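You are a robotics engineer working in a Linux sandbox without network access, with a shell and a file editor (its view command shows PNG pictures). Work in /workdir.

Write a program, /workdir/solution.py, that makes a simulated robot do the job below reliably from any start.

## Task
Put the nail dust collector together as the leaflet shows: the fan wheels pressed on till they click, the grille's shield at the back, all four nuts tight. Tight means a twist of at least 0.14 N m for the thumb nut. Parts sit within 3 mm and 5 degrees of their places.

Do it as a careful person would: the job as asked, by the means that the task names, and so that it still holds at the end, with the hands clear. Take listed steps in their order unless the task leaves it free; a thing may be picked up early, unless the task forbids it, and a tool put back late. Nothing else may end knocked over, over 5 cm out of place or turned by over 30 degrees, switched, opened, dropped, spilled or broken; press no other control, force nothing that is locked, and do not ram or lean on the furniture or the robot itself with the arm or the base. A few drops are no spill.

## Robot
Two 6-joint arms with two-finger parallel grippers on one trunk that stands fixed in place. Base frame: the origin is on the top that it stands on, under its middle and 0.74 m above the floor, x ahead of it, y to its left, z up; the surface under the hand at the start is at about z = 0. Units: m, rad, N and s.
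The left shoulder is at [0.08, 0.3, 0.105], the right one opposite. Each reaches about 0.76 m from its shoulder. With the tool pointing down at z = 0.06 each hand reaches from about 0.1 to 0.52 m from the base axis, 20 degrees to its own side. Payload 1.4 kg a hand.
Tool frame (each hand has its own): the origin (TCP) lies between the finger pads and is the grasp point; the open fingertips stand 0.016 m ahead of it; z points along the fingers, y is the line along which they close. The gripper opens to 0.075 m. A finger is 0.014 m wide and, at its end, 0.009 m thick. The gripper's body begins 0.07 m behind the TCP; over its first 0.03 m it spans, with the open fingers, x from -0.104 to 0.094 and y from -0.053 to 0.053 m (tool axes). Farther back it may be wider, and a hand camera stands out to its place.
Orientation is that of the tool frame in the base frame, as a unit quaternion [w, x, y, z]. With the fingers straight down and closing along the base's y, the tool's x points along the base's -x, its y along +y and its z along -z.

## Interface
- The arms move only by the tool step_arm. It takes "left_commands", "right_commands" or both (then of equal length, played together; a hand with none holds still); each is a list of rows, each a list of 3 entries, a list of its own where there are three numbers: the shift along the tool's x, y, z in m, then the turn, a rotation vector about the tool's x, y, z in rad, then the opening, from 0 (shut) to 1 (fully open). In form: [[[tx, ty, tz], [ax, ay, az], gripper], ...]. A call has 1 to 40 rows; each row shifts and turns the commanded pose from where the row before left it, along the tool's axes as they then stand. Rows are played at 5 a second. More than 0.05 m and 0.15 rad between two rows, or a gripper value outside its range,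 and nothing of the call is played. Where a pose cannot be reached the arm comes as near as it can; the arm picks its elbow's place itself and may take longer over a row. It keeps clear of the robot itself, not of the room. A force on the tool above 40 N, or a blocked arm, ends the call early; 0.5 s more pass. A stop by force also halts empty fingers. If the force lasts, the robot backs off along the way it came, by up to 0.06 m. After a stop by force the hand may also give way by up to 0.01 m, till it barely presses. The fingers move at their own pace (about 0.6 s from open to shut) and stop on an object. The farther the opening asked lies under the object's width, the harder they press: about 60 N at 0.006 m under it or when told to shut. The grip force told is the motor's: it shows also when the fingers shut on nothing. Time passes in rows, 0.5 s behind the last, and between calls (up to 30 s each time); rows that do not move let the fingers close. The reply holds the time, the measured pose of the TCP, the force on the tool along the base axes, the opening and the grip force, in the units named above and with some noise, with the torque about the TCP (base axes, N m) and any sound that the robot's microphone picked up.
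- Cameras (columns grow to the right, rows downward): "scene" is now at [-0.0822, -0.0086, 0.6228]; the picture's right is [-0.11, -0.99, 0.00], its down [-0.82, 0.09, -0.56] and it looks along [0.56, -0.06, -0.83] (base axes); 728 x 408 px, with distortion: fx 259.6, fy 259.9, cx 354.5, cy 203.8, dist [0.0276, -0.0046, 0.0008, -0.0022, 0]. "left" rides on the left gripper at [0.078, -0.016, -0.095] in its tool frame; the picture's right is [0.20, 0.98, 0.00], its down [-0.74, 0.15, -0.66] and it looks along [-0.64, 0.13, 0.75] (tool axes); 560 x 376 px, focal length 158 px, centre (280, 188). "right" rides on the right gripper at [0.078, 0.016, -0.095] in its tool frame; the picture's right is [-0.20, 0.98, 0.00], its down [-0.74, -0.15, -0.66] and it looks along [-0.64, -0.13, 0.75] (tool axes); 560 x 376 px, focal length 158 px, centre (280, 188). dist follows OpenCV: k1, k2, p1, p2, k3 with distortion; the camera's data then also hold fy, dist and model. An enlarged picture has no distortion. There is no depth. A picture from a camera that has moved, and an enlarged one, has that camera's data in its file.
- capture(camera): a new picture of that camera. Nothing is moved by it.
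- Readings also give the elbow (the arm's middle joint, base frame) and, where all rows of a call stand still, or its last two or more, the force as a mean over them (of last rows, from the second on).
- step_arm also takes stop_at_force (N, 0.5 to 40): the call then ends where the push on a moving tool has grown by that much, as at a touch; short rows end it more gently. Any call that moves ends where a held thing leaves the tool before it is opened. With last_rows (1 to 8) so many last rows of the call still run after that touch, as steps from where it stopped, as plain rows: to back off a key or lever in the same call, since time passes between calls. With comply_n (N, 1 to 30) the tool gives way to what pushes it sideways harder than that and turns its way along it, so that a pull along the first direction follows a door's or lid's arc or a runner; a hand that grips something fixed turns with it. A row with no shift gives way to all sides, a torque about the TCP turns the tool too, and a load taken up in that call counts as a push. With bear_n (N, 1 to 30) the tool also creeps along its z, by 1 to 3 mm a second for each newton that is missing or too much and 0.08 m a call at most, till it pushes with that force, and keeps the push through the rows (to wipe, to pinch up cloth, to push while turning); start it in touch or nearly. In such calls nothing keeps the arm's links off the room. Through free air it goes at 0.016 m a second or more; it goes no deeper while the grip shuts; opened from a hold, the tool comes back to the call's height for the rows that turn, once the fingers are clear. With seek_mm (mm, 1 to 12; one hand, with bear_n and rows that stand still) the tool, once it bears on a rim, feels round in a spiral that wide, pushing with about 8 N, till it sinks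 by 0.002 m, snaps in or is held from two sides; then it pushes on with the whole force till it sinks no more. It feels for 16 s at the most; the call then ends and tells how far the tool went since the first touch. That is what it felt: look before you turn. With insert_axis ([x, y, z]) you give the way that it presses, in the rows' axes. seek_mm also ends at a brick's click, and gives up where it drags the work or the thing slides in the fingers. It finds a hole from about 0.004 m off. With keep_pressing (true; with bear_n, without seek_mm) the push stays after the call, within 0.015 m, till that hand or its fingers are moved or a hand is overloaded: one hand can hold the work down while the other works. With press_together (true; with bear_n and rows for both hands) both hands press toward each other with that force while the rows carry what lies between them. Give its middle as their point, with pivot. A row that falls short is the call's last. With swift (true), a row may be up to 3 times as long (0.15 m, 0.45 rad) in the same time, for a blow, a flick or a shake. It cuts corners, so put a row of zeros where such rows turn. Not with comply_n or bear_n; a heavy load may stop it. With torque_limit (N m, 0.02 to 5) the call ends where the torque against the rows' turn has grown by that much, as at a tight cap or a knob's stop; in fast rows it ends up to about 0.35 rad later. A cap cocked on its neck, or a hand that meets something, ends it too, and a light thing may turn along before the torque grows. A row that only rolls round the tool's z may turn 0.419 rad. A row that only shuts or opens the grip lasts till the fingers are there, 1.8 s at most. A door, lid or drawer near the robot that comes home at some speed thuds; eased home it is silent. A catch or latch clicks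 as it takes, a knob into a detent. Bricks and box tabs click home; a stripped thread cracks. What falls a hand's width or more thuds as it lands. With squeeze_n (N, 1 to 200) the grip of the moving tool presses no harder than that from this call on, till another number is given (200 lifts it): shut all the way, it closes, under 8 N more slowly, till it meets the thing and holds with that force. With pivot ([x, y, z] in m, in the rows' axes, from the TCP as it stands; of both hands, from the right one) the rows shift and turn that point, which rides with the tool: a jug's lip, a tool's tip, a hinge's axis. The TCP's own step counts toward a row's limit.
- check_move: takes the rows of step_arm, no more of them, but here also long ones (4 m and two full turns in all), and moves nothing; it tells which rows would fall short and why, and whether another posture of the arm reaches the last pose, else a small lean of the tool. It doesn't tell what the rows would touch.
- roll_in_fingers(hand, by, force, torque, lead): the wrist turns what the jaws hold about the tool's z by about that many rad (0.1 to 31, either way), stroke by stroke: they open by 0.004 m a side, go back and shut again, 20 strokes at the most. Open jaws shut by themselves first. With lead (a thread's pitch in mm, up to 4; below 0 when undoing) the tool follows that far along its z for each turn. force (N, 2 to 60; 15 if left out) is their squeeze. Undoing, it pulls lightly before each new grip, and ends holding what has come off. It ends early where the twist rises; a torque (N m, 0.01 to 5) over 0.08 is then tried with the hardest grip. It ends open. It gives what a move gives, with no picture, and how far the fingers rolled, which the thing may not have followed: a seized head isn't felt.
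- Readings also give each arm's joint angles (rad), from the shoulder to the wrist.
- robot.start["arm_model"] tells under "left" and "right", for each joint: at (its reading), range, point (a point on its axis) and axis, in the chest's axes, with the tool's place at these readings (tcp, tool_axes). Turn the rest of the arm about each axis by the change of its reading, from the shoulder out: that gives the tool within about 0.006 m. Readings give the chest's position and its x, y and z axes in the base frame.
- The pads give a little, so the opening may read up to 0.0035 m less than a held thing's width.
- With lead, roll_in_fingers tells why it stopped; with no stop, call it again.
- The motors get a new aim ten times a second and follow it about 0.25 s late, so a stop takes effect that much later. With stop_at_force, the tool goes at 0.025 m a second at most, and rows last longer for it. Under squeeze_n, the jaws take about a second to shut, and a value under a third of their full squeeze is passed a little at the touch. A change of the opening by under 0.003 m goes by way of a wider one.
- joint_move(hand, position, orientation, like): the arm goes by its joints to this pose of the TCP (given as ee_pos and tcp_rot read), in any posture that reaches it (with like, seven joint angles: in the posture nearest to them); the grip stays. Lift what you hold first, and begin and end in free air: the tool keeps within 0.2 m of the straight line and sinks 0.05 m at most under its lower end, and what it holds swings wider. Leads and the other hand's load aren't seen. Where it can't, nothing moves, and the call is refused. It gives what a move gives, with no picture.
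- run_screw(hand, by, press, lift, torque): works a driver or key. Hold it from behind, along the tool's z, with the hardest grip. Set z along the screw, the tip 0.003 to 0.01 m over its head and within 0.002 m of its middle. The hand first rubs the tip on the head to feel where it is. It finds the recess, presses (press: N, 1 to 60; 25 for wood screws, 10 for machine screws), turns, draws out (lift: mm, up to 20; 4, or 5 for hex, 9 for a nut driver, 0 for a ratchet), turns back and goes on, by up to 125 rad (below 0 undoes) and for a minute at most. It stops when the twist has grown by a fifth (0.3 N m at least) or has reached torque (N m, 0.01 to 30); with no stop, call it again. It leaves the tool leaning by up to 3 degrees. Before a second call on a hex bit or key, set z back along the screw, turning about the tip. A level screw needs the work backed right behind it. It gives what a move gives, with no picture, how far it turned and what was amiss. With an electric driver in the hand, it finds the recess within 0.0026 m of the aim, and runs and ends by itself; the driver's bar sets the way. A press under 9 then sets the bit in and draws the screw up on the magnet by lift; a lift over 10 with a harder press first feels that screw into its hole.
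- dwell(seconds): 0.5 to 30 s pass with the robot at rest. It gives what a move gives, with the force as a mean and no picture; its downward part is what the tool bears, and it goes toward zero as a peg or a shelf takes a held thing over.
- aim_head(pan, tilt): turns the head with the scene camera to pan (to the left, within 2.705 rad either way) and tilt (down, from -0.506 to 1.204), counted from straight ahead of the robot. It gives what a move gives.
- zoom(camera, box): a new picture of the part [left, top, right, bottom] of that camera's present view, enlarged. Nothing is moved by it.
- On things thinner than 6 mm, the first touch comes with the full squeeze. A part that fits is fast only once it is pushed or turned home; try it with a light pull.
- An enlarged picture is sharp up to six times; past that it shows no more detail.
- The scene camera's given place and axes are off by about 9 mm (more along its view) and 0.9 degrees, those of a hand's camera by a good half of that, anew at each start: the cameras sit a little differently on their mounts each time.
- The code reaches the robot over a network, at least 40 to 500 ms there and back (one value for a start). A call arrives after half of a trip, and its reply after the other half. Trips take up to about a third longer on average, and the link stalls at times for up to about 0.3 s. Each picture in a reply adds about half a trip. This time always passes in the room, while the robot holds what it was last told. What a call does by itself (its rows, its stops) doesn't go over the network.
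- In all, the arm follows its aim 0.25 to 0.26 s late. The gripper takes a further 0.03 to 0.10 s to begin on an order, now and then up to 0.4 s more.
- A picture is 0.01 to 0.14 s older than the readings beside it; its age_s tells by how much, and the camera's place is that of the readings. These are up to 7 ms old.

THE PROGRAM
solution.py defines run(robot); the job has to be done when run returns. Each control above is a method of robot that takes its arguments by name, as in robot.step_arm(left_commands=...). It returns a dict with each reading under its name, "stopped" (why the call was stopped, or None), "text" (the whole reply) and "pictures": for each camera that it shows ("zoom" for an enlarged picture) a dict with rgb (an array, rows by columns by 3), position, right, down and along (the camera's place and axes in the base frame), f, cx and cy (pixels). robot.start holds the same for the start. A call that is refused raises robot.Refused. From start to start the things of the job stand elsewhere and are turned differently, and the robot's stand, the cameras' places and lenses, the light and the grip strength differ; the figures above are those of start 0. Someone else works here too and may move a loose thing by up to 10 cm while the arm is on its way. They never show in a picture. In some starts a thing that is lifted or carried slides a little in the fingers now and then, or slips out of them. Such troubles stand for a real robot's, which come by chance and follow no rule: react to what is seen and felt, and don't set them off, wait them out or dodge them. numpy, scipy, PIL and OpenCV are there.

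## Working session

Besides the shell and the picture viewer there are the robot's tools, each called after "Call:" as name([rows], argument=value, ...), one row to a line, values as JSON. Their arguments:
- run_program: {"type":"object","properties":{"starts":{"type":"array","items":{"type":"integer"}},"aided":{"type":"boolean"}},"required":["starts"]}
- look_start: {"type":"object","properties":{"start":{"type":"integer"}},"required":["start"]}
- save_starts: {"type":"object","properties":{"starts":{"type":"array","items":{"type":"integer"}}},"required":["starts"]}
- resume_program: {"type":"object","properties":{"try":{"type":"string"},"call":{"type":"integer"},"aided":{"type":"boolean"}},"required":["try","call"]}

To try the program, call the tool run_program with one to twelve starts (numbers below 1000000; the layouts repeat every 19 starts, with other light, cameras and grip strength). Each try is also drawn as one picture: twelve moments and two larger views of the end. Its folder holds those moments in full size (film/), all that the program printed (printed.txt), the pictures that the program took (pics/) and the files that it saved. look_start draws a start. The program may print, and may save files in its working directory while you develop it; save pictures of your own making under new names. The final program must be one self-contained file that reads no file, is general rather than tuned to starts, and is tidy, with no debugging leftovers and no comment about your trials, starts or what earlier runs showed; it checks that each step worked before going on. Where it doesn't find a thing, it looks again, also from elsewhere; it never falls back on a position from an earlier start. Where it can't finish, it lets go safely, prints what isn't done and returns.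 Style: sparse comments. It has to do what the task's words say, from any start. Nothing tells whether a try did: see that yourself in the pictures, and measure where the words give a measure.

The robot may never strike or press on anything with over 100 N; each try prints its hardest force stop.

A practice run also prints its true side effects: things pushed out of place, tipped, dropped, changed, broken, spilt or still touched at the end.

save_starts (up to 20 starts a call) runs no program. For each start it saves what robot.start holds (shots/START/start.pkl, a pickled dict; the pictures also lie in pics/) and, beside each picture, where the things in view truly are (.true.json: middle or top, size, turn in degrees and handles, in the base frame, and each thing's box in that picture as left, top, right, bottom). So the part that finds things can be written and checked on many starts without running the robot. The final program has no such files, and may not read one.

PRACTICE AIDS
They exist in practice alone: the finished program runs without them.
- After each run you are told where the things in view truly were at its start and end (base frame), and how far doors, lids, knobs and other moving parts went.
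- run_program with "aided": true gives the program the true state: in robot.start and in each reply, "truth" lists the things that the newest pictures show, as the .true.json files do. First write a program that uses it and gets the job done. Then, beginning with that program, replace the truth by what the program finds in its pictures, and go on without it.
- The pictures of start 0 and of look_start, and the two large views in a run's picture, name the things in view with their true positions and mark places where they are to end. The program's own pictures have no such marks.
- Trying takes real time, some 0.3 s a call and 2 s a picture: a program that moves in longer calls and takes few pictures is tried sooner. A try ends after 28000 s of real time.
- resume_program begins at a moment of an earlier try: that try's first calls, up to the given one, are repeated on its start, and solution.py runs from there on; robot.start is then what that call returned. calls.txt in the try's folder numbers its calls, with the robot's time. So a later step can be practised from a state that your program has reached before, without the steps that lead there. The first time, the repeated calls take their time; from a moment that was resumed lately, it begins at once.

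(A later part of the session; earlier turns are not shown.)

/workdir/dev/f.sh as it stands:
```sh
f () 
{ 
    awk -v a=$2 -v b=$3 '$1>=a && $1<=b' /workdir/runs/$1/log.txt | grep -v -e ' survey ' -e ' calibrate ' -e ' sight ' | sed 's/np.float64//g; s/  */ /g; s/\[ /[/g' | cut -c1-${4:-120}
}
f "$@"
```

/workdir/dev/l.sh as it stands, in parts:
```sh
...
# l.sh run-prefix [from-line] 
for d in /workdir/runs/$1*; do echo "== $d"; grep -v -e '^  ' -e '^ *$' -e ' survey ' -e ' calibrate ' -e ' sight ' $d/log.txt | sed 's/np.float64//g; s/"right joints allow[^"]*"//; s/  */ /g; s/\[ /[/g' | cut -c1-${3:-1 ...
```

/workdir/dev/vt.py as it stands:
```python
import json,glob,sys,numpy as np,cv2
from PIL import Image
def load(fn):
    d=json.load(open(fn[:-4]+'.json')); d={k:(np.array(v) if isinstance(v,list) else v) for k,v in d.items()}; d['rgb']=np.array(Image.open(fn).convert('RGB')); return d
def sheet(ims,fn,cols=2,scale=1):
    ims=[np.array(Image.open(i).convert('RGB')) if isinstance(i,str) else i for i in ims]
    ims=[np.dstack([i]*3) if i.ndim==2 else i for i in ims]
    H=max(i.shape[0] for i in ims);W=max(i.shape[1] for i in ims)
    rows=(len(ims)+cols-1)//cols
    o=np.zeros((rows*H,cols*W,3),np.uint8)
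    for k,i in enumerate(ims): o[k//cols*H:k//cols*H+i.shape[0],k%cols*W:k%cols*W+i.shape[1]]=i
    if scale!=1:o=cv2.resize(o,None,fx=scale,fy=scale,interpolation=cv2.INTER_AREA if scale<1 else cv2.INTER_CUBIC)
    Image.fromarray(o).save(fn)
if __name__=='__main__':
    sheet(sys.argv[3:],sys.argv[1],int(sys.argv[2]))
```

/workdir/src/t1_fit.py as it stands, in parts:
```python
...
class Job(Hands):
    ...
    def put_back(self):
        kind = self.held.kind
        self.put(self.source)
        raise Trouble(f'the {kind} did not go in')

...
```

```bash
cd /workdir; for s in 2 10 11 13 14 15 16 17 18 22 25; do echo "== $s"; grep -B3 TROUBLE runs/039_start$s/log.txt | grep -e TROUBLE -e 'turn inf' | cut -c1-110 | awk '{printf "%s | ", $0} END {print ""}' | sed 's/TROUBLE the//g; s/did not go in/NGI/g; s/  */ /g'; done
```

```text
== 2
122 230s turn inf | 129 240s motor NGI | 150 275s turn inf | 157 285s motor NGI | 178 321s turn inf | 185 331s motor NGI | 206 367s turn inf | 213 376s motor NGI | 
== 10
154 278s turn inf | 161 288s motor NGI | 215 372s turn inf | 222 382s motor NGI | 243 418s turn inf | 250 427s motor NGI | 273 467s turn inf | 280 477s motor NGI | 568 976s filter is not where it was | 584 1011s filter is not where it was | 600 1048s filter is not where it was | 616 1085s filter is not where it was | 632 1122s filter is not where it was | 648 1159s filter is not where it was | 
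== 11
139 285s arm was stopped: stopped in row 1 (right hand): the held thing left the tool; the command | 189 373s turn inf | 196 384s motor NGI | 
== 13

== 14
155 271s turn inf | 162 280s motor NGI | 199 340s turn inf | 206 348s motor NGI | 227 385s turn inf | 234 394s motor NGI | 285 472s turn inf | 292 480s motor NGI | 313 520s turn inf | 320 529s motor NGI | 
== 15
169 296s turn inf | 176 306s motor NGI | 422 706s filter is not where it was | 893 1605s nut is not on its stud | 997 1812s nut NGI | 1093 2004s nut NGI | 1178 2176s nut NGI | 1270 2364s nut NGI | 1360 2545s nut NGI | 
== 16
121 218s turn inf | 128 227s motor NGI | 156 276s turn inf | 163 285s motor NGI | 269 433s wheel NGI | 326 516s wheel NGI | 616 928s arm does not get there | 633 940s TROUBLE no way leads there | 652 961s TROUBLE no way leads there | 
== 17
9 7s case is not in sight | 21 17s case is not in sight | 33 26s case is not in sight | 45 36s case is not in sight | 57 46s case is not in sight | 69 56s case is not in sight | 
== 18
142 264s turn inf | 149 274s motor NGI | 196 350s turn inf | 203 363s motor NGI | 224 402s turn inf | 231 414s motor NGI | 252 453s turn inf | 259 465s motor NGI | 282 508s turn inf | 289 520s motor NGI | 310 560s turn inf | 317 571s motor NGI | 432 770s wheel NGI | 709 1234s TROUBLE no way leads there | 730 1302s TROUBLE no way leads there | 820 1574s nut is out of reach | 910 1816s nut is out of reach | 1000 2035s nut is out of reach | 1021 2084s TROUBLE no way leads there | 
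== 22
139 267s turn inf | 146 278s motor NGI | 172 330s turn inf | 179 341s motor NGI | 200 381s turn inf | 207 391s motor NGI | 228 431s turn inf | 235 442s motor NGI | 291 541s turn inf | 298 553s motor NGI | 319 596s turn inf | 326 608s motor NGI | 347 651s turn inf | 354 662s motor NGI | 377 709s turn inf | 384 720s motor NGI | 405 762s turn inf | 412 774s motor NGI | 
== 25
85 149s arm does not get there | 166 288s turn inf | 173 297s motor NGI | 594 879s filter NGI | 1457 2488s rest slipped out | 1502 2545s TROUBLE no rest is in sight | 1547 2606s TROUBLE no rest is in sight | 1592 2664s TROUBLE no rest is in sight | 1637 2719s TROUBLE no rest is in sight | 1682 2777s TROUBLE no rest is in sight | 
```

```bash
cd /workdir; cat src/s4_arm.py; cat dev/o.py dev/tr.py
```

```text
# ---------------------------------------------------------------- the arm

OPEN = .075
CAMERA = pose([.07785, .01628, -.09543], rot(rotvec(np.array(
    [[-.20294, -.73871, -.64275], [.97919, -.1531, -.13321], [0, -.65641, .75441]]))))
RUN_UP = np.array([.015, -.04, -.035, .035, .03, .03])
STIFFNESS = np.array([80, 80, 80, 10, 10, 10])
FRICTION = np.array([4, 10, 6, 7, 7, 8]) * 1e-3


class Trouble(Exception):
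    pass


def lead(q, force):
    """How far the aim must lead the joints for the tool to exert a force."""
    T, points, axes = chain(q)
    return np.cross(axes, T[:3, 3] - points) @ force / STIFFNESS


class Arm:
    """Joint angles are true ones (reading plus calibrated error), apart from aim, which the motors are given."""

    def __init__(self, robot):
        self.robot = robot
        self.offset, self.mount = np.zeros(6), CAMERA
        self.lag = FRICTION * np.sign(RUN_UP)
        self.opening, self.heard = OPEN, ''
        self.read(robot.start)
        self.aim = self.reading.copy()

    def read(self, reply):
        self.reply = reply
        self.gap = reply['right_finger_gap']
        self.heard += ' '.join(re.findall(r'heard: (.*)', reply['text']))
        q = np.delete(reply['right_joint angles'], 2)
        T, points, axes = chain(q)
        # The position is given more finely than the angles.
        J = np.cross(axes, T[:3, 3] - points).T
        self.reading = q + J.T @ np.linalg.solve(J @ J.T + .06 * np.eye(3), reply['right_ee_pos'] + STAND - T[:3, 3])
        return reply

    def error(self, q):
        return self.offset + sag(q)

    @property
    def q(self):
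        return self.reading + self.error(self.reading)

    @property
    def tool(self):
        return fk(self.q)

    @property
    def target(self):
        return self.aim + self.error(self.aim)

    def rows(self, aims, opening):
        poses = [fk(q) for q in [self.aim, *aims]]
        steps = [untwist(inv(a) @ b) for a, b in zip(poses, poses[1:])]
        return [[s[:3].tolist(), s[3:].tolist(), float(np.clip(opening / OPEN, 0, 1))] for s in steps]

    def allows(self, q, opening):
        """Asks the controller whether it would let the arm come down into a posture."""
        path = [*np.linspace(self.target, above(q, .12), 8)[1:], above(q, .04), q + RUN_UP, q - self.lag]
        rows = self.rows([p - self.error(p) for p in path], opening)
        short = re.search(r'fall short: row ([\d, ]+)', self.robot.check_move(right_commands=rows)['text'])
        return not short or max(map(int, re.findall(r'\d+', short[1]))) < len(rows) - 2

    def play(self, aims, **options):
        """One row for each aim, or more where it is far; returns why the motion was stopped, if it was."""
        fine, most = [self.aim], np.array([.04, .138]) * (3 if 'swift' in options else 1)
        for aim in aims:
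            step = np.linalg.norm(untwist(inv(fk(fine[-1])) @ fk(aim)).reshape(2, 3), axis=1)
            fine += list(np.linspace(fine[-1], aim, int((step / most).max()) + 2)[1:])
        for first in range(1, len(fine), 40):
            batch = fine[first:first + 40]
            self.read(self.robot.step_arm(right_commands=self.rows(batch, self.opening), **options))
            self.aim = batch[-1]
            if self.reply['stopped']:
                self.aim = self.reading.copy()
                return self.reply['stopped']

    def fell_short(self):
        """Where the controller cuts a move short, its commanded pose no longer matches the aim."""
        short = np.abs(self.reading - self.aim).max() > .04
        if short:
            note('fell short', (self.reading - self.aim) / DEG)
            self.resync()
        return short

    def resync(self):
        """Sets the commanded pose to the measured one."""
        self.aim, self.lag = self.reading.copy(), FRICTION * np.sign(RUN_UP)
        T = fk(self.aim)
        turn = rotvec(T[:3, :3])
        angle = np.linalg.norm(turn)
        try:
            self.read(self.robot.joint_move(
                hand='right', position=(T[:3, 3] - STAND).tolist(), like=np.insert(self.aim, 2, 0).tolist(),
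                orientation=np.r_[np.cos(angle / 2), unit(turn) * np.sin(angle / 2)].tolist()))
        except self.robot.Refused:
            self.shift(-.02 * UP, stop_at_force=1)

    def follow(self, path, pace=.03, **options):
        """Goes through the postures with about pace metres a row."""
        knots = np.array([self.aim] + [q - self.error(q) for q in path])
        fine = np.vstack([knots[:1]] + [np.linspace(a, b, int(np.abs(b - a).max() / .1) + 2)[1:]
                                        for a, b in zip(knots, knots[1:])])
        poses = [fk(q) for q in fine]
        steps = np.array([untwist(inv(a) @ b) for a, b in zip(poses, poses[1:])])
        cost = np.max([np.linalg.norm(steps[:, :3], axis=1) / pace,
                       np.linalg.norm(steps[:, 3:], axis=1) / min(.135, 8 * pace),
                       np.abs(np.diff(fine, axis=0)).max(1) / .2], 0)
        time = np.r_[0, np.cumsum(cost + 1e-6)]
        at = np.linspace(0, time[-1], int(time[-1]) + 2)[1:]
        return self.play(np.array([np.interp(at, time, column) for column in fine.T]).T, **options)

    def shift(self, step, pace=.01, **options):
        """Moves the aim along a straight line, or as nearly so as the joints allow."""
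        count = int(np.linalg.norm(step) / .008) + 1
        path = [self.target]
        for _ in range(count):
            path.append(shifted(path[-1], np.asarray(step) / count))
        return self.follow(path[1:], pace, **options)

    def grip(self, opening, squeeze=200):
        self.opening = opening
        return self.play([self.aim], squeeze_n=squeeze)

    def settle(self, goal, points=((0, 0, 0),), tolerance=.7 * MM, tries=8):
        """Friction stops each joint short of its aim, so it always runs up from the same side and is corrected."""
        want = move(fk(goal), points)
        for attempt in range(tries):
            aim = goal - self.error(goal) - self.lag
            if np.abs(aim + RUN_UP - self.aim).max() > .07:
                self.follow([goal + RUN_UP], .015)
            self.play([aim + RUN_UP * k for k in (.5, 1, 1, 2 / 3, 1 / 3, 0)])
            self.lag = np.clip(self.lag + (self.q - goal) * (.6 if attempt else .9), -.025, .025)
            miss = np.abs((move(self.tool, points) - want) * [1, 1, .5]).max()
            if miss < tolerance * (1 + attempt / 8):
                break
            if attempt == 2 and miss > .004:
                note('resync', round(miss / MM, 1))
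                self.resync()
        return miss

    def look(self, points=None, margin=.015):
        """A hand camera picture, enlarged to take in the given points."""
        camera = self.tool @ self.mount
        box = None
        if points is not None:
            whole = View(self.robot.start['pictures']['right'])
            X = move(inv(camera), points)
            u = whole.project(X)
            rim = (margin * whole.f / np.maximum(X[:, 2:], .03))
            low, high = np.maximum((u - rim).min(0), 0), np.minimum((u + rim).max(0), whole.size)
            half = whole.size / 2 * np.clip(((high - low) / whole.size).max(), 1 / 4.5, 1)
            middle = np.clip((low + high) / 2, half, whole.size - half)
            if half[0] < .42 * whole.size[0]:
                box = np.r_[middle - half, middle + half].tolist()
        if box:
            view = View(self.robot.zoom(camera='right', box=box)['pictures']['zoom'])
        else:
            view = View(self.robot.capture(camera='right')['pictures']['right'])
        view.T = camera
        for side in (-1, 1):
            finger = [(x, side * (self.gap / MM / 2 + y), z)
                      for z, xs, ys in ((18, (-9, 9), (0, 5)), (-20, (-45, 14), (0, 10)), (-66, (-70, 17), (0, 27)))
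                      for x in xs for y in ys]
            view.cover(move(inv(self.mount), np.array(finger) * MM))
        return view
import sys,glob
sys.path.insert(0,'/workdir/dev')
from vt import sheet
r=sorted(glob.glob(f'/workdir/runs/{sys.argv[1]}*'))[-1];n=[int(x) for x in sys.argv[2:]]
sheet([f'{r}/o{i:03d}.jpg' for i in n],'/workdir/view/a.png',min(3,len(n)) if len(n)!=4 else 2)
import pickle,sys,numpy as np
L,V=pickle.load(open(f'/workdir/runs/{sys.argv[1]}/log.pkl','rb'))
lo,hi=int(sys.argv[2]),int(sys.argv[3]); names=sys.argv[4:]
for n,name,k,r in L:
    if lo<=n<=hi and 'truth' in r and name in('zoom','capture') :
        print(n,name,'; '.join(f"{t['name'][-6:]} {np.round(np.array(t['centre'])*1000).astype(int).tolist()} z{t['foot_top_z']} yaw{t['yaw']} tilt{t['tilt']}" for t in r['truth'] if any(x in t['name'] for x in names)))
```

```bash
cd /workdir; bash dev/f.sh 039_start10 530 600 170; python3 dev/tr.py 039_start10 530 585 filter | cut -c1-220
```

```text
531 910s held 1 0.64 [-1. -0.6 0.4 -0. 0.1 -0.3] #89
531 910s turn 0.0 
535 917s measure case 0.67 [-0.4 -0.5 3.2 -0.4 -0.6 0.1] #90
540 926s settled 0.47 
541 926s held 0.4 0.57 [-0.5 -0.1 1.2 -0.7 -0.5 -0.2] #91
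542 926s measure case 0.69 [0.2 -0.3 3.1 -0.4 -0.8 -0.1] #92
542 926s hover [0.4 0.8 23.2 0.8 0.6 -0.1] 
546 935s settled 0.23 
547 935s held 0.4 0.53 [-0. -0. 0. 0.1 0. 0. ] #93
548 935s measure case 0.72 [0.2 -0.2 3. -0.4 -0.8 0.1] #94
548 935s hover [-0.4 0.2 22.1 -0.1 -0. -0. ] 
549 939s dipped [-0.7 1.9 15.6 1.2 -0.4 -0.1] [-0.8, 0.4, 1.8] 
550 940s lowered [0.1 1.5 6.3 1. -0.3 -0. ] [0.2, 0.1, -0.2] 
551 941s lowered [-0.3 1.8 3.7 1. -0.3 -0.1] [2.9, 3.2, 2.3] 
552 942s lowered [0.2 1.7 2.8 0.9 -0.3 -0. ] [2.9, 4.6, 6.7] 
553 943s lowered [0.3 1.4 2.3 0.9 -0.3 0. ] [2.9, 4.6, 8.0] 
557 947s measure case 0.67 [0.3 1.5 3.5 -0.2 -0.9 0.1] #95
558 947s measure filter 0.78 [-1. -0.3 -1.7 0.3 -0.1 -0. ] #96
558 947s seated filter 0.78 [-1. -0.3 -1.7 0.3 -0.1 -0. ] 
558 947s CHECKPOINT 6 
558 947s bring filter inf [((2.4), None)] [-0.2 0.1 -0. ] 
561 957s measure filter 0.59 [1. 1.2 0.6 0.9 0.5 -0.8] #97
563 966s pressed [-5. 5.2 -6.9] 
564 973s dragged [-203.4 83.8 -0. ] [-206.1 81.2 -0. ] 
567 976s measure filter 0.08 [-55.6 -13.9 54.2 -13.2 12.5 1.2] #98
568 976s refind filter [] #99
568 976s TROUBLE the filter is not where it was 
580 990s measure case 0.79 [-1.6 0.9 -0. 0.1 0. -0.2] #100
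580 990s bring filter inf [((3.2), None)] [-0.3 0.1 -0. ] 
583 1011s measure filter 0.11 [-55.3 36.2 19. -0.7 5.2 -17. ] #101
584 1011s refind filter [] #102
584 1011s TROUBLE the filter is not where it was 
596 1026s measure case 0.73 [-0. 0. -0. 0.1 -0. 0. ] #103
596 1026s bring filter inf [((3.0), None)] [-0.3 0.1 -0. ] 
599 1048s measure filter 0.08 [5.1 30. 3.6 3.9 2.1 2.3] #104
600 1048s refind filter [] #105
600 1048s TROUBLE the filter is not where it was 
531 zoom filter [447, -280, 30] z[0.018, 0.042] yaw40.0 tilt1; filter [707, -567, 11] z[0.0, 0.021] yaw154.0 tilt0
535 zoom filter [271, -79, 96] z[0.084, 0.107] yaw145.0 tilt1; filter [707, -567, 11] z[0.0, 0.021] yaw154.0 tilt0
541 zoom filter [273, -78, 81] z[0.07, 0.092] yaw145.0 tilt1; filter [707, -567, 11] z[0.0, 0.021] yaw154.0 tilt0
542 zoom filter [273, -78, 81] z[0.07, 0.092] yaw145.0 tilt1; filter [707, -567, 11] z[0.0, 0.021] yaw154.0 tilt0
547 zoom filter [274, -78, 80] z[0.068, 0.092] yaw145.0 tilt2; filter [707, -567, 11] z[0.0, 0.021] yaw154.0 tilt0
548 zoom filter [274, -78, 80] z[0.068, 0.092] yaw145.0 tilt2; filter [707, -567, 11] z[0.0, 0.021] yaw154.0 tilt0
557 zoom filter [273, -80, 55] z[0.045, 0.066] yaw145.0 tilt0; filter [707, -567, 11] z[0.0, 0.021] yaw154.0 tilt0
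558 zoom filter [273, -80, 55] z[0.045, 0.066] yaw145.0 tilt0; filter [707, -567, 11] z[0.0, 0.021] yaw154.0 tilt0
561 zoom filter [273, -80, 55] z[0.045, 0.066] yaw145.0 tilt0; filter [707, -567, 11] z[0.0, 0.021] yaw154.0 tilt0
567 zoom filter [273, -80, 55] z[0.045, 0.066] yaw145.0 tilt0; filter [667, -548, 40] z[0.0, 0.079] yaw-26.0 tilt90
568 capture filter [273, -80, 55] z[0.045, 0.066] yaw145.0 tilt0; filter [667, -548, 40] z[0.0, 0.079] yaw-26.0 tilt90
574 capture filter [273, -80, 55] z[0.045, 0.066] yaw145.0 tilt0; filter [667, -548, 40] z[0.0, 0.079] yaw-26.0 tilt90
575 zoom filter [273, -80, 55] z[0.045, 0.066] yaw145.0 tilt0; filter [667, -548, 40] z[0.0, 0.079] yaw-26.0 tilt90
576 zoom filter [273, -80, 55] z[0.045, 0.066] yaw145.0 tilt0; filter [667, -548, 40] z[0.0, 0.079] yaw-26.0 tilt90
577 zoom filter [273, -80, 55] z[0.045, 0.066] yaw145.0 tilt0; filter [667, -548, 40] z[0.0, 0.079] yaw-26.0 tilt90
578 zoom filter [273, -80, 55] z[0.045, 0.066] yaw145.0 tilt0; filter [667, -548, 40] z[0.0, 0.079] yaw-26.0 tilt90
579 zoom filter [273, -80, 55] z[0.045, 0.066] yaw145.0 tilt0; filter [667, -548, 40] z[0.0, 0.079] yaw-26.0 tilt90
580 zoom filter [273, -80, 55] z[0.045, 0.066] yaw145.0 tilt0; filter [667, -548, 40] z[0.0, 0.079] yaw-26.0 tilt90
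583 zoom filter [273, -80, 55] z[0.045, 0.066] yaw145.0 tilt0; filter [667, -548, 40] z[0.0, 0.079] yaw-26.0 tilt90
584 capture filter [273, -80, 55] z[0.045, 0.066] yaw145.0 tilt0; filter [667, -548, 40] z[0.0, 0.079] yaw-26.0 tilt90
```

```bash
cd /workdir; python3 dev/o.py 039_start10 97 98 99 100; cat src/s2_shapes.py | sed -n 85,156p; ls runs/039_start10 | head -30
```

```text
    def hides(self, P, eye, skip=1.2 * MM):
        ray = unit(eye - P) + 1e-9
        a, b = (np.r_[-self.half, 0] - P) / ray, (np.r_[self.half, self.top] - P) / ray
        near, far = np.maximum(np.minimum(a, b).max(1), skip), np.maximum(a, b).min(1)
        hit = np.flatnonzero(far > near)
        s = near[hit, None] + (far - near)[hit, None] * np.linspace(0, 1, 40) ** 1.5
        X = P[hit, None] + ray[hit, None] * s[..., None]
        hidden = np.zeros(len(P), bool)
        hidden[hit] = self.solid(X).any(1)
        return hidden


def silhouette(skin, eye):
    X = (skin - eye) @ np.linalg.svd([skin.mean(0) - eye])[2].T
    ring = skin[cv2.convexHull((X[:, 1:] / X[:, :1]).astype(np.float32), returnPoints=False).ravel()]
    steps = np.roll(ring, -1, 0) - ring
    counts = (np.linalg.norm(steps, axis=1) / MM * 2).astype(int) + 1
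    P = np.vstack([a + np.outer(np.arange(n) / n, step) for a, step, n in zip(ring, steps, counts)])
    return np.c_[P, np.repeat(unit(steps), counts, 0), np.ones(len(P))]


class Knob(Shape):
    """Too dark to show more than its outline, which begins at the height of its underside."""

    def __init__(self, underside, *discs):
        super().__init__(*discs)
        a = np.linspace(0, 2 * np.pi, 96, endpoint=False)
        rings = [(self.prisms[0][2], underside * MM)] + [p[2:] for p in self.prisms]
        self.skin = np.vstack([np.c_[np.cos(a) * d / 2, np.sin(a) * d / 2, 0 * a + z] for d, z in rings])

    def outline(self, eye):
        return silhouette(self.skin, eye)


class Cushion(Shape):
    """A rounded block on a plate."""

    def __init__(self, plate, radii, top, powers):
        super().__init__((0, 0, 2 * radii[0], 2 * radii[1], top - 5), (0, 0, 1.8 * radii[0], 1.6 * radii[1], top))
        self.plate, self.radii, self.powers = Shape((0, 0, *plate)), np.array(radii) * MM, powers
        self.middle = (top - radii[2]) * MM * UP
        a, b = np.meshgrid(np.linspace(0, 2 * np.pi, 73), np.linspace(-1.5, 1.5, 31))
        rays = np.dstack([np.cos(a) * np.cos(b), np.sin(a) * np.cos(b), np.sin(b)]).reshape(-1, 3) * self.radii
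        self.skin = self.middle + rays / self.gauge(self.middle + rays)[:, None]

    def gauge(self, X, inset=0.):
        (x, y, z), (m, n) = np.moveaxis(np.abs(X - self.middle) / (self.radii - inset), -1, 0), self.powers
        return ((x ** m + y ** m) ** (n / m) + z ** n) ** (1 / n)

    def solid(self, X):
        return self.plate.solid(X) | (self.gauge(X, .25 * MM) < 1)

    def outline(self, eye):
        return np.vstack([self.plate.edges, silhouette(self.skin, eye)])


WELLS = [(-43.4, 29.5), (43.4, 29.5)]
STUDS = [(x, 29.5 + y) for x in (-98, 98) for y in (-36, 36)]
SHAPES = {
    'case': Shape((0, -53.1, 220, 58.6, 42), (0, 29.3, 220, 106.2, 64.8), (0, 29.5, 171.5, 85.7, 41.4),
                  *[(x, y, d, z) for x, y in WELLS for d, z in ((78, 5.5), (43.1, 16.4), (36.1, 7.7))],
                  *[(x, y, 4.6, 78.5) for x, y in STUDS], (-60, -57, 8, 46.4), (60, -57, 8, 46.4)),
    'motor': Shape((0, 0, 31.8, 18.6), (0, 0, 26.7, 19.7), (0, 0, 10, 19.9), (0, 0, 4.8, 27.5)),
    'wheel': Shape((0, 0, 73, 6.4), (0, 0, 70.1, 6.2), (0, 0, 23.3, 16)),
    'guard': Shape((0, 0, 169.6, 83.7, 2.8), (0, 0, 5.2, 83.7, 22)),
    'filter': Shape((0, 0, 78.4, 83.2, 8.8), (0, 0, 74.3, 78.4, 8.6), (0, 0, 6.2, 40.3, 20.3)),
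    'grille': Shape((0, 0, 220, 106, 3), (0, 0, 172, 86, 2.7), (0, 48.8, 100, 3.2, 28),
                    *[(x, y - 29.5, 6.4, 0) for x, y in STUDS] * 3, slatted=True),
    'nut': Knob(5.3, (0, 0, 21.5, 14.7), (0, 0, 20.2, 16.5)),
    'rest': Cushion((192, 41.7, 13), (98.2, 22.5, 13.2), 35.4, (6.2, 3.7)),
    'leaflet': Shape(*[(12, 4 * i, 436, 193 - 8 * i, 14.5 * i + 6) for i in range(19)]),
}
calls.txt
film
film.png
log.pkl
log.txt
o001.jpg
o002.jpg
o003.jpg
o004.jpg
o005.jpg
o006.jpg
o007.jpg
o008.jpg
o009.jpg
o010.jpg
o011.jpg
o012.jpg
o013.jpg
o014.jpg
o015.jpg
o016.jpg
o017.jpg
o018.jpg
o019.jpg
o020.jpg
o021.jpg
o022.jpg
o023.jpg
o024.jpg
o025.jpg
```

View /workdir/view/a.png

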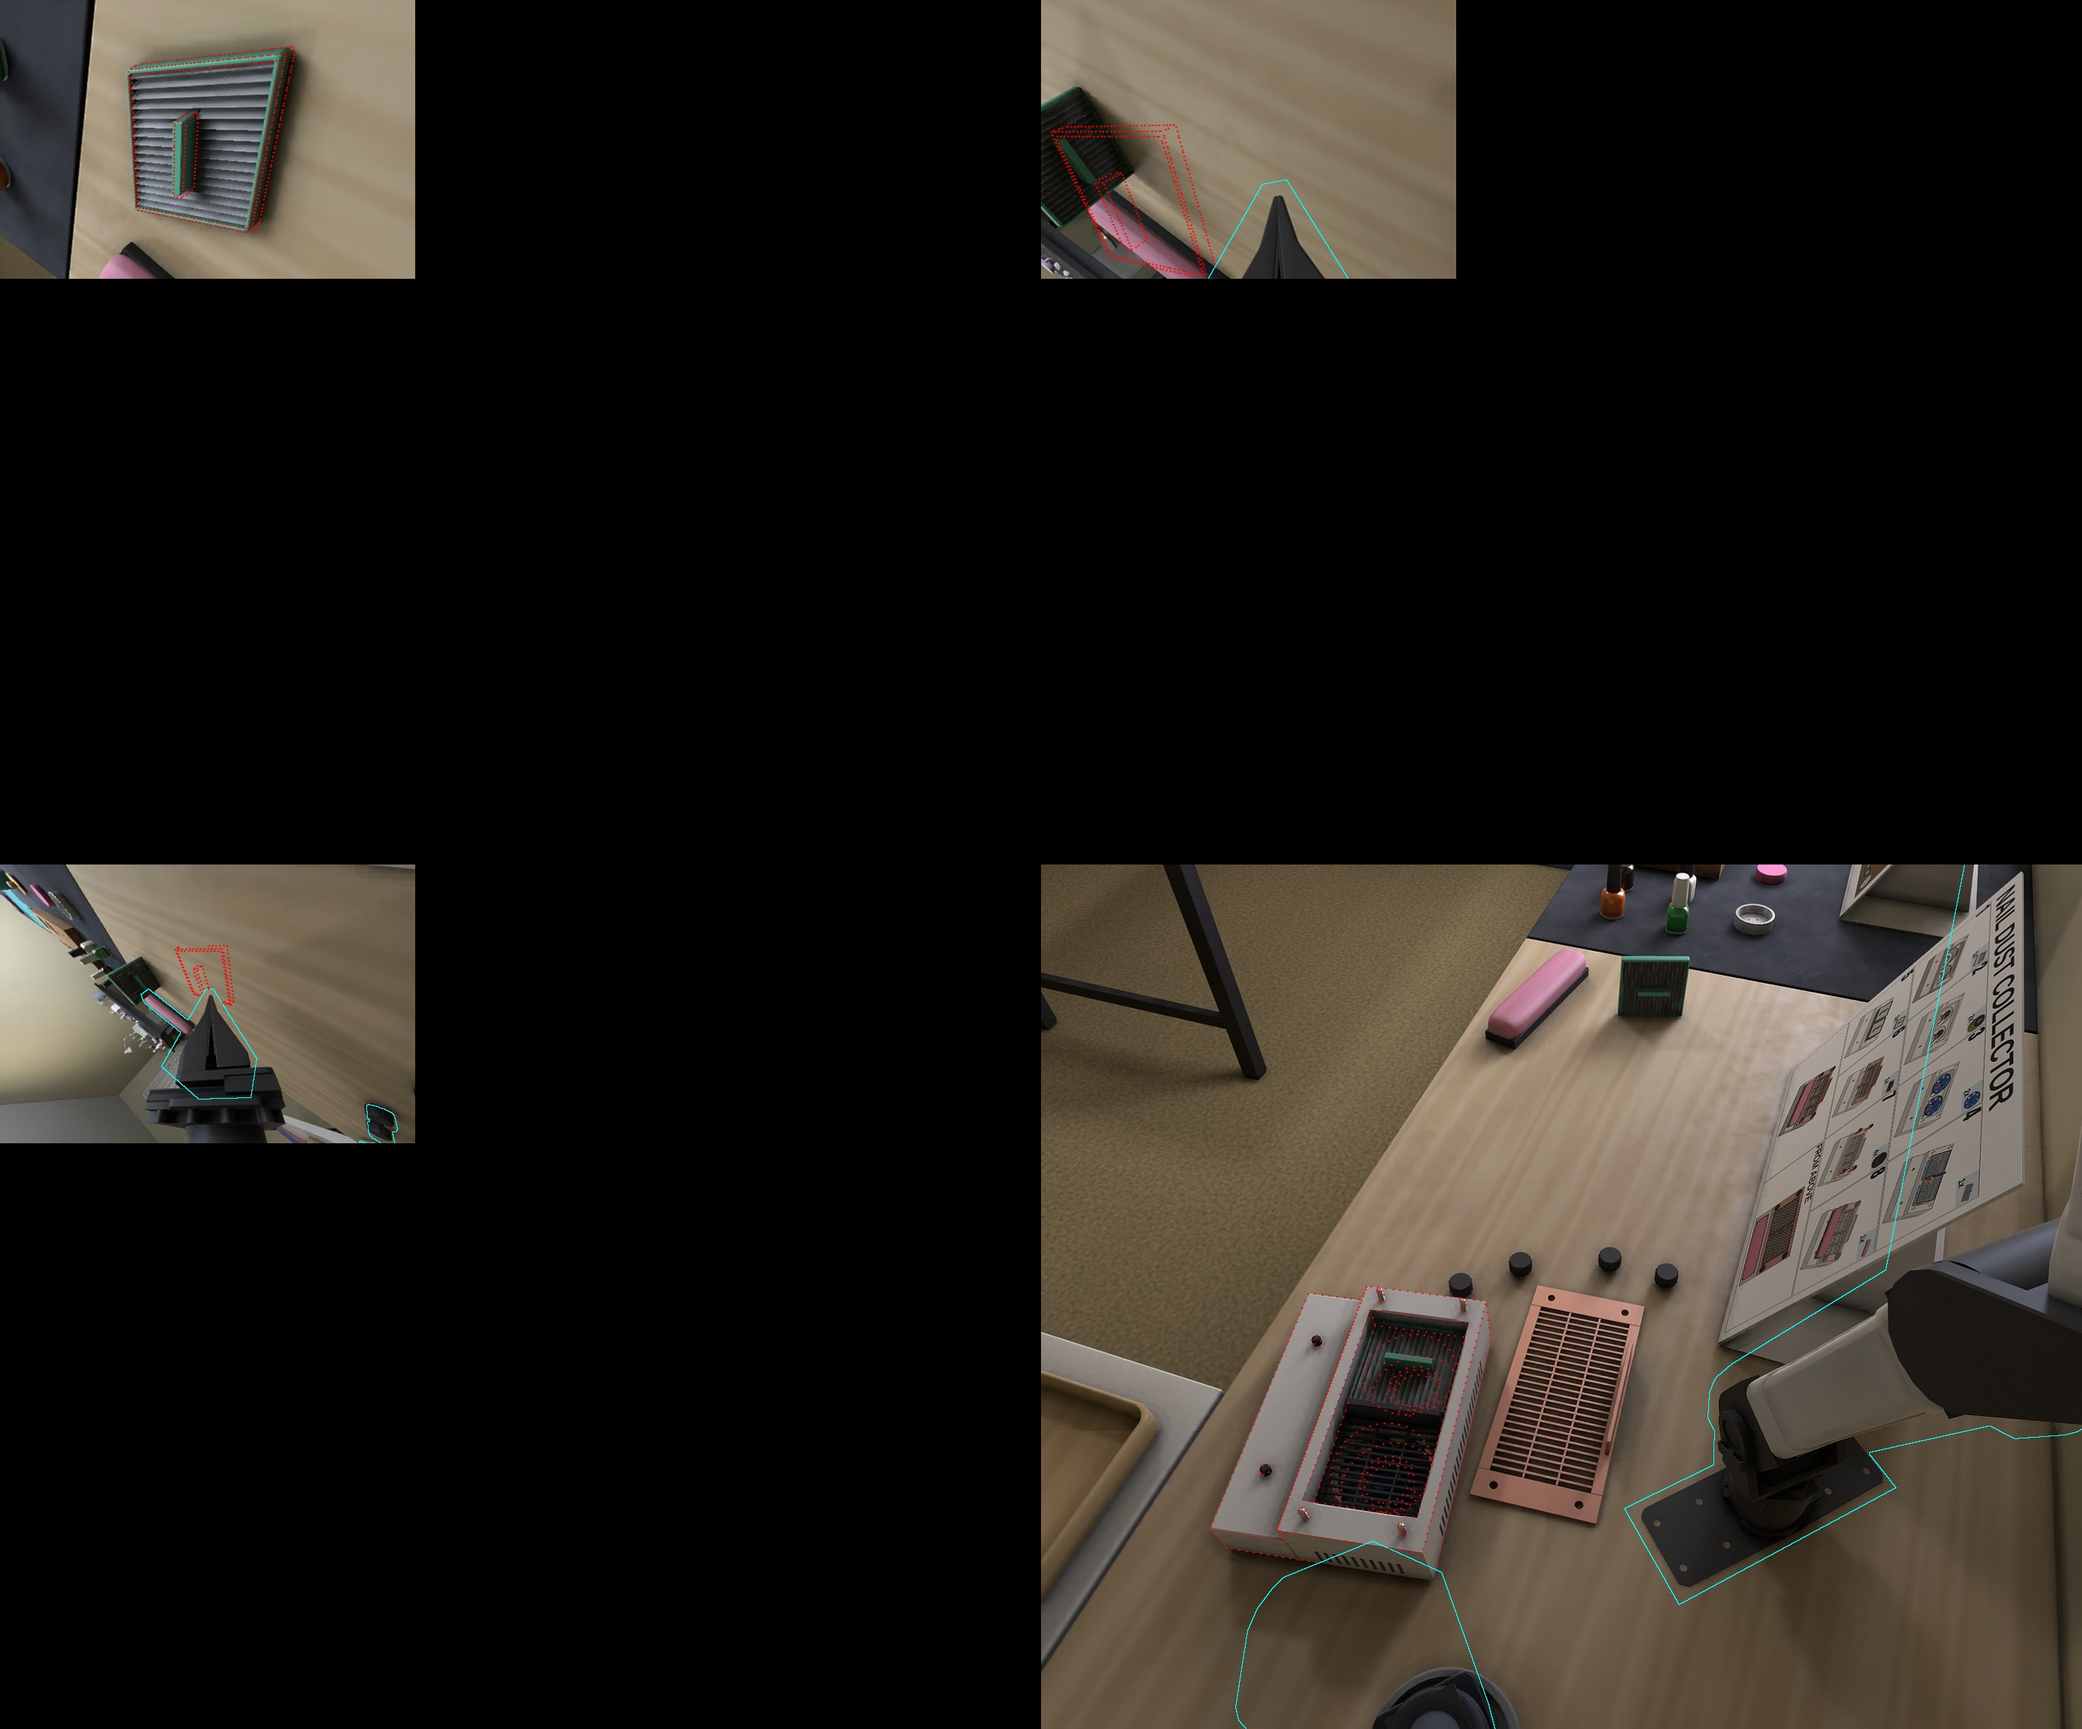

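```bash
cd /workdir; for r in runs/038_* runs/039_*; do grep -B2 -A2 ' pressed ' $r/log.txt | grep -e measure -e pressed -e dragged | sed 's/np.float64//g; s/  */ /g; s/\[ /[/g' | awk -v r=$(basename $r) '/pressed/{p=$4" "$5" "$6; n=$1} /dragged/{d=$4" "$5; getline; print r, n, $4, p, d, "->", $5, $6, $7, $11}'; done | sed 's/_start/ /' | grep -v ' rest ' | cut -c1-110
```

```text
038 0 426 guard [-21.2 -13.5 8.4] [18.9 -6.4 -> 0.62 [-7.6 -5.3 0.5]
038 0 519 guard [-5.4 2.3 -6.1] [-83.3 55.4 -> 0.93 [-3.7 -1.3 0.3]
038 0 565 filter [-4.2 2.2 -1.1] [-39.9 3.1 -> 0.65 [-0.3 -0.6 0.1]
038 0 613 filter [-7.4 3.8 -7. [-188.4 113.5 -> 0.62 [-1.5 0.4 0.6]
038 1 436 motor [20.6 -10.2 61.5] [6.1 39.5 -> 0.82 [-0.4 -0.9 -0.2]
038 1 1503 filter [-1.7 4. -0.1] [-144.3 166.1 -> 0.65 [-2.2 -2. -0.6]
038 10 502 filter [-1.7 4.9 -4.8] [-92.3 105.2 -> 0.7 [-0.1 0.8 0.9]
038 3 1277 guard [-6.1 6.4 -5.9] [-0.2 80. -> 0.66 [-40.9 8.6 -7.2]
038 3 1286 guard [9.6 -3.5 15.2] [-58.7 12.3 -> 0.63 [12.5 4.6 1.1]
038 3 1329 filter [-5.3 0.9 -1.9] [-78.9 -13.4 -> 0.54 [1.5 2. -0.8]
038 3 1378 filter [-3.9 4.6 -4.7] [-177.4 242. -> 0.74 [-2.3 -0.7 0.5]
038 4 552 filter [2. 4.6 -3.4] [-150.4 131.9 -> 0.71 [-0.2 -0.7 -0.2]
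038 5 726 guard [-3.8 -0.3 -4. [-98.6 99.4 -> 0.88 [-0.8 -0.5 0.1]
038 5 828 filter [-4.7 0.5 -5.6] [-221.8 91.7 -> 0.74 [-0.6 0.7 -0.6]
038 6 1214 guard [-0.7 6.2 -9.2] [-3.6 140. -> 0.65 [3.6 -4.1 -0.4]
038 6 1223 guard [3.1 2.2 3.5] [-59.5 7.6 -> 0.77 [5.5 -2.3 0.2]
038 6 1392 filter [-3.9 3.5 -4.1] [-166.4 110.9 -> 0.6 [-0.2 -0.1 0.1]
038 7 1037 filter [-3.9 4.3 -4.9] [-142.2 110.4 -> 0.74 [-2.7 2.9 0.3]
038 8 291 guard [-0. 2.6 0.9] [-110. 47.9 -> 0.74 [-5.2 -1.3 -0.
038 8 339 filter [-6.1 -0.6 -4.4] [-116.8 -27.4 -> 0.58 [0.6 -0.4 0.2]
038 8 432 filter [-4.2 0.9 -3.7] [-238.7 103.2 -> 0.59 [-5.2 -5.1 0.2]
038 9 1153 guard [-2.4 4.3 -7.4] [-112.1 42.9 -> 0.74 [-0.1 -2.3 0.4]
039 10 422 guard [-1.8 6.5 -2.2] [-1.2 60. -> 0.69 [2. 2.9 1.4]
039 10 431 filter [-2.1 3.7 -4.7] [-92.5 105.1 -> 0.7 [1.1 0.4 0.9]
039 10 456 guard [-0.9 6.3 -3.2] [35.4 135.4 -> 0.81 [-2. -2.3 1.
039 10 481 guard [-3.6 5.8 -5.4] [-129.9 52.2 -> 0.68 [-0.7 -1.2 0.3]
039 10 563 filter [-5. 5.2 -6.9] [-203.4 83.8 -> 0.08 [-55.6 -13.9 1.2]
039 11 319 guard [-3.7 4. -6.1] [-140.9 142. -> 0.73 [-2.3 -0.6 0.3]
039 11 361 filter [-5. -0.9 -3.1] [-116.5 -28.7 -> 0.55 [-0.2 1.9 -0.7]
039 11 405 filter [-3.8 1.2 -3.5] [-274.6 54.8 -> 0.59 [-0.2 0.2 -0.8]
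039 13 254 guard [-2.2 8.4 -8.5] [-72.9 68.4 -> 0.63 [-0.7 1.4 -0.5]
039 13 295 filter [-3. 5.4 -4.3] [-177. 32.8 -> 0.61 [1.7 -0.4 -0.4]
039 13 349 filter [-0.5 3.6 -6.7] [-258.5 107.5 -> 0.59 [-1.5 -2.1 -0.1]
039 14 512 filter [-1.8 1.9 -6.7] [-179.9 -4.6 -> 0.57 [0.3 -0.6 -0.4]
039 15 313 guard [-2. 5.2 -7.8] [-110.1 167. -> 0.69 [-1. 1.9 -0.3]
039 15 377 filter [-3.3 0.5 -6.3] [-199.7 -11.6 -> 0.57 [0.6 -2.9 -0.2]
039 15 417 filter [-5.1 2. -7.1] [-237.9 104.9 -> 0.14 [-43.2 -11.2 -7.1]
039 15 439 filter [-3.7 3.7 -6.9] [-238.4 103.7 -> 0.55 [-1.4 -3.9 5.9]
039 16 444 guard [0.1 2.6 -5.9] [-25.8 278.8 -> 0.69 [-2.4 -0.6 -0.7]
039 16 487 filter [-4.1 2.3 -2.3] [-112.4 42. -> 0.53 [-0.9 0.2 -0.2]
039 16 526 filter [-3.3 0.9 -6.6] [-282.3 150.6 -> 0.7 [-0.1 -1.8 -0.5]
039 18 491 guard [-0.4 1.5 -9.3] [-26.3 75.6 -> 0.87 [1.5 -1.3 0.3]
039 18 553 filter [-0. 1.1 -7.5] [-88. 81.6 -> 0.62 [2.2 0.1 0.4]
039 18 595 filter [-1.2 0.2 -7.5] [-197.5 31.7 -> 0.52 [3.3 -0.3 -0.8]
039 18 705 nut [-6.7 -24. -21.5] [-22.1 -55.8 -> 0.66 [13.4 39. 6.4]
039 18 726 nut [-6.2 -23.6 -22.2] [-22. -55.8 -> 0.67 [13.1 39.8 6.5]
039 18 747 nut [-5.7 -23.8 -24.2] [-22.1 -55.8 -> 0.62 [10. 25.2 3.2]
039 18 759 nut [-6.2 -25.4 -25.8] [-11.1 -27.9 -> 0.72 [5.4 9.9 2.
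039 18 771 nut [-6.2 -25.3 -25.8] [-11.1 -27.9 -> 0.74 [5.4 10.9 2.3]
039 18 783 step_arm [-5.4 -24.6 -26.3] [-1.8 -60. -> stopped in row the
039 18 792 nut [-5. -17. -16.3] [-6. -29.4 -> 0.72 [2.8 14.8 1.4]
039 18 804 nut [-3.9 -18.9 -11.4] [-6.1 -29.4 -> 0.74 [3. 11.6 0.9]
039 18 816 nut [-4.2 -25.1 -25.1] [-6.1 -29.4 -> 0.74 [6.4 10.4 2.3]
039 18 837 nut [-5. -24. -22.5] [-22. -55.8 -> 0.64 [8.7 25.7 3.5]
039 18 849 nut [-6.9 -23. -26. [-11. -27.9 -> 0.71 [7.4 13.2 2.6]
039 18 861 step_arm [-4.6 -26.6 -25.5] [8.5 -59.4 -> stopped in row the
039 18 870 nut [-2.9 -19. -15.3] [-6. -29.4 -> 0.69 [4.9 11.2 0.3]
039 18 882 nut [-4.3 -23.6 -23. [-12.6 -58.7 -> 0.7 [10.2 27.5 4.6]
039 18 894 nut [-3. -17.2 -12.2] [-6. -29.4 -> 0.74 [5.5 12.7 0.7]
039 18 906 nut [-3. -18.3 -12.5] [-6.2 -29.4 -> 0.73 [6.1 10.9 0.3]
039 18 927 nut [-6.7 -26.6 -22.8] [-22.1 -55.8 -> 0.7 [12.9 35.8 5.8]
039 18 939 nut [-6.4 -25.9 -26. [-11. -27.9 -> 0.71 [5.3 8. 1.7]
039 18 951 step_arm [-7.1 -25.4 -26.5] [-1.9 -60. -> stopped in row the
039 18 960 nut [-3.3 -20.9 -16.8] [-6. -29.4 -> 0.78 [3.4 11.3 0.8]
039 18 972 nut [-3.5 -18.4 -11.8] [-6.2 -29.4 -> 0.75 [5.2 10.9 0.3]
039 18 984 nut [-2.7 -18.2 -11.4] [-6.2 -29.4 -> 0.78 [4.8 11.2 0.4]
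039 18 996 nut [-2.9 -17.7 -11.7] [-6.2 -29.4 -> 0.77 [4.7 12.6 0.6]
039 18 1017 nut [-5.7 -23.6 -21.9] [-22. -55.8 -> 0.72 [13.8 39.8 6.4]
039 2 499 filter [3.3 0.1 -3. [-140. 2.1 -> 0.52 [-3.4 0.7 -1.2]
039 2 546 grille [3.8 1.5 -0.4] [4.4 19.5 -> 0.81 [-5.3 12.5 0.1]
039 2 555 grille [2.1 1.2 -1.1] [-2.8 19.8 -> 0.82 [-3.9 5.4 -0.
039 22 543 filter [-4.4 4.6 -4.5] [-78.9 -13.3 -> 0.61 [-0.1 -0.4 -1.4]
039 22 586 guard [-0.8 3.3 -3.7] [-0.4 220. -> 0.65 [0.7 3.7 -0.2]
039 22 678 filter [-4.5 3.3 -4.8] [-199.3 133.6 -> 0.74 [-1.8 -1.2 -0.4]
039 25 348 filter [-0.9 1.9 -3.3] [-38.9 -9.4 -> 0.63 [0.4 7.9 -0.1]
039 25 391 guard [-1.6 3.5 -7.4] [-87.8 223.4 -> 0.66 [2.1 -2.1 1.3]
039 25 487 filter [-5.3 2.6 -5.5] [-174.8 42.9 -> 0.7 [-1.6 1. -0.3]
039 25 1200 [-279.9 [-6.1 -2.6 -5.2] [-279.9 107.9 -> 107.9 -0. ] ]
```

```bash
cd /workdir; for r in runs/038_* runs/039_*; do grep -B2 -A2 ' pressed ' $r/log.txt | grep -e measure -e pressed -e dragged | sed 's/np.float64//g; s/  */ /g; s/\[ /[/g' | awk -v r=$(basename $r) '/pressed/{p=$4" "$5" "$6; n=$1} /dragged/{d=$4" "$5; getline; print r, n, $4, p, d, "->", $5, $6, $7, $11}'; done | sed 's/_start/ /' | grep ' rest ' | cut -c1-110; cat src/s1_geom.py | sed -n 95,205p
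```

```text
038 0 1202 rest [0.9 0. -7.9] [-199.3 16.8 -> 0.69 [-0.1 -4. 1.1]
038 1 2072 rest [-6.1 1.4 -7.2] [-179.1 -17.5 -> 0.75 [-0.9 -2.5 -0.1]
038 3 2201 rest [-7.8 -1.3 -12. [-240. 3.4 -> 0.67 [2. -2.1 -0.7]
038 4 1116 rest [-7.8 -2.9 -7.8] [-198.2 26.9 -> 0.66 [-0.8 -1.2 0.1]
038 5 1438 rest [-5. 1.4 -5.9] [-216.2 40.6 -> 0.7 [0.2 -4.2 0.3]
038 6 1989 rest [-0.2 2.3 0.6] [-280.1 107.3 -> 0.75 [0.4 -0.1 4.1]
038 7 1657 rest [-3.1 1.4 -8.6] [-219.2 -18.8 -> 0.66 [-0.5 -3.8 0.1]
038 8 1048 rest [-4.7 2.5 -3.7] [-235.2 47.6 -> 0.56 [-2.3 5.3 0.5]
038 9 1773 rest [-6.8 0.8 -7.2] [-219.8 -9.7 -> 0.6 [1.7 -1.5 0.1]
039 11 1006 rest [-1.9 5.7 -7.2] [-255.1 50.3 -> 0.63 [2.6 -7.1 -0.7]
039 13 980 rest [-3.6 -1.7 -7. [-280. 4. -> 0.77 [-0.1 -1.7 0.5]
039 14 1074 rest [1.5 0.3 -6.2] [-179.5 -13.4 -> 0.62 [-1. -5.9 -0.
039 16 1304 rest [-6.6 -4.6 -8.8] [-236.9 38.6 -> 0.62 [0.5 -3.6 0.6]
039 2 1101 rest [-5.7 -0.2 -10.1] [-195.9 40.3 -> 0.73 [1.7 -4.4 -0.
039 22 1494 rest [1.3 -4.8 -7.9] [-235.4 46.9 -> 0.64 [-0.9 -5.6 0.9]
def apart(A, B):
    return np.linalg.norm(A[:2, 3] - B[:2, 3])


# ---------------------------------------------------------------- kinematics of the right arm

FOOT = np.array([.06, -.3])
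JOINT_POINTS = np.array([[.06, -.3, .064], [.08, -.3, .105], [.08, -.3, .369],
                         [.325, -.3, .429], [.3989, -.3, .429], [.4343, -.3, .429]])
JOINT_AXES = np.array([[0, 0, 1.], [0, 1, 0], [0, 1, 0], [0, 1, 0], [0, 0, -1], [1, 0, 0]])
Q_ZERO = np.array([0, 0, 1, 0, 1, 0]) * np.pi / 2
Q_LOW = np.array([-1.2, -1.45, .45, -1.46, .4, -1.96])
Q_HIGH = np.array([2.2, 1.95, 2.95, 1.46, 2.74, 1.96])
TOOL_ZERO = pose([.5653, -.3, .385], [[0, 0, 1], [0, 1, 0], [-1, 0, 0]])
BASE, SHOULDER = np.eye(6)[:2]
# The fingers as a stack of blocks: distance from the tip, extent backward and thickness, in mm.
FINGER = (0, 8, 9), (14.5, 32, 9.5), (32, 60, 17), (56, 92, 24)
# How far the arm stands from its nominal place; the calibration fills it in.
STAND = np.zeros(3)


def chain(q):
    """Tool pose, and a point on each joint's axis with its direction."""
    R, t = np.eye(3), STAND
    points, axes = [], []
    for p, a, angle in zip(JOINT_POINTS, JOINT_AXES, q - Q_ZERO):
        points.append(R @ p + t)
        axes.append(R @ a)
        R = R @ rot(a * angle)
        t = points[-1] - R @ p
    return pose(t, R) @ TOOL_ZERO, np.array(points), np.array(axes)


def fk(q):
    return chain(q)[0]


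def ik(T, slack=0.):
    wrist = move(T, [-.044, 0, -.1664]) - STAND
    q1 = np.arctan2(*(wrist[:2] - FOOT)[::-1])
    R = rot([0, 0, -q1]) @ T[:3, :3] @ TOOL_ZERO[:3, :3].T
    pitch = np.arctan2(-R[2, 0], R[0, 0])
    r = np.hypot(*(wrist[:2] - FOOT)) - .02 - .0739 * np.cos(pitch)
    z = wrist[2] - .105 + .0739 * np.sin(pitch)
    upper, fore = .264, np.hypot(.245, .06)
    cosine = (r * r + z * z - upper * upper - fore * fore) / (2 * upper * fore)
    if abs(cosine) > 1:
        return None
    bend = np.arccos(cosine)
    q2 = np.arctan2(r, z) - np.arctan2(fore * np.sin(bend), upper + fore * cosine)
    q3 = bend + np.arctan2(.06, .245)
    q = np.array([q1, q2, q3, pitch - q2 - q3 + np.pi / 2,
                  np.arccos(np.clip(R[1, 0], -1, 1)), np.arctan2(-R[1, 2], R[1, 1])])
    return q if np.all(q > Q_LOW - slack) and np.all(q < Q_HIGH + slack) else None


def sag(q):
    """How far the links bend beyond the motors under their own weight."""
    T, points, axes = chain(q)
    centres = np.array([points[1:3].mean(0), points[2:4].mean(0), points[4], move(T, [-.03, 0, -.09])])
    masses = np.array([1.2, 1, .4, .9]) * (np.arange(6)[:, None] < [2, 3, 4, 6])
    levers = masses @ centres - masses.sum(1, keepdims=True) * points
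    return np.cross(levers, axes)[:, 2] * 9.8 * np.array([0, .07, .08, .2, .3, 0]) * DEG


def shifted(q, step):
    """The posture that moves the tool by a small step, giving up some of its direction at a joint's limit."""
    goal = pose(step) @ fk(q)
    exact = ik(goal)
    if exact is not None:
        return exact
    for _ in range(3):
        T, points, axes = chain(q)
        J = np.c_[np.cross(axes, T[:3, 3] - points), axes * .05].T
        miss = np.r_[goal[:3, 3] - T[:3, 3], rotvec(goal[:3, :3] @ T[:3, :3].T) * .05]
        for _ in range(2):
            new = q + J.T @ np.linalg.solve(J @ J.T + 1e-5 * np.eye(6), miss)
            J = J * ((new > Q_LOW) & (new < Q_HIGH))
        q = np.clip(new, Q_LOW, Q_HIGH)
    return q


def above(q, height):
    for _ in range(4):
        q = shifted(q, UP * height / 4)
    return q


def polar(reach, bearing):
    return FOOT + reach * np.array([np.cos(bearing), np.sin(bearing)])


def reach_of(T):
    return np.linalg.norm(T[:2, 3] - FOOT)


def bearing_of(T):
    return np.arctan2(*(T[:2, 3] - FOOT)[::-1])


def hand_points(gap):
    """Points on the surface of the fingers, the gripper's body and its camera, in the tool frame."""
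    points = []
    for s, back, thick in FINGER:
        for side, y in product((-1, 1), gap / MM / 2 + np.linspace(0, thick, 2 + (thick > 10))):
            points += [(x, side * y, 16 - s) for x in np.linspace(-back, 7 + s * .08, int(back / 7) + 2)]
            points += [(8 + s * .08, side * y, 8 - s * 1.1)]
    points += [(x, y, z) for x in (-104, -75, -45, -15, 16) for y in (-53, -26, 0, 26, 53) for z in (-70, -100)]
    points += [(x, y, z) for x in (45, 70, 96) for y in (-3, 37) for z in (-84, -120)]
    points += [(x - 44, y, z) for x, y in ((38, 0), (0, 38), (-38, 0), (0, -38)) for z in (-135, -175)]
    return np.array(points) * MM
```

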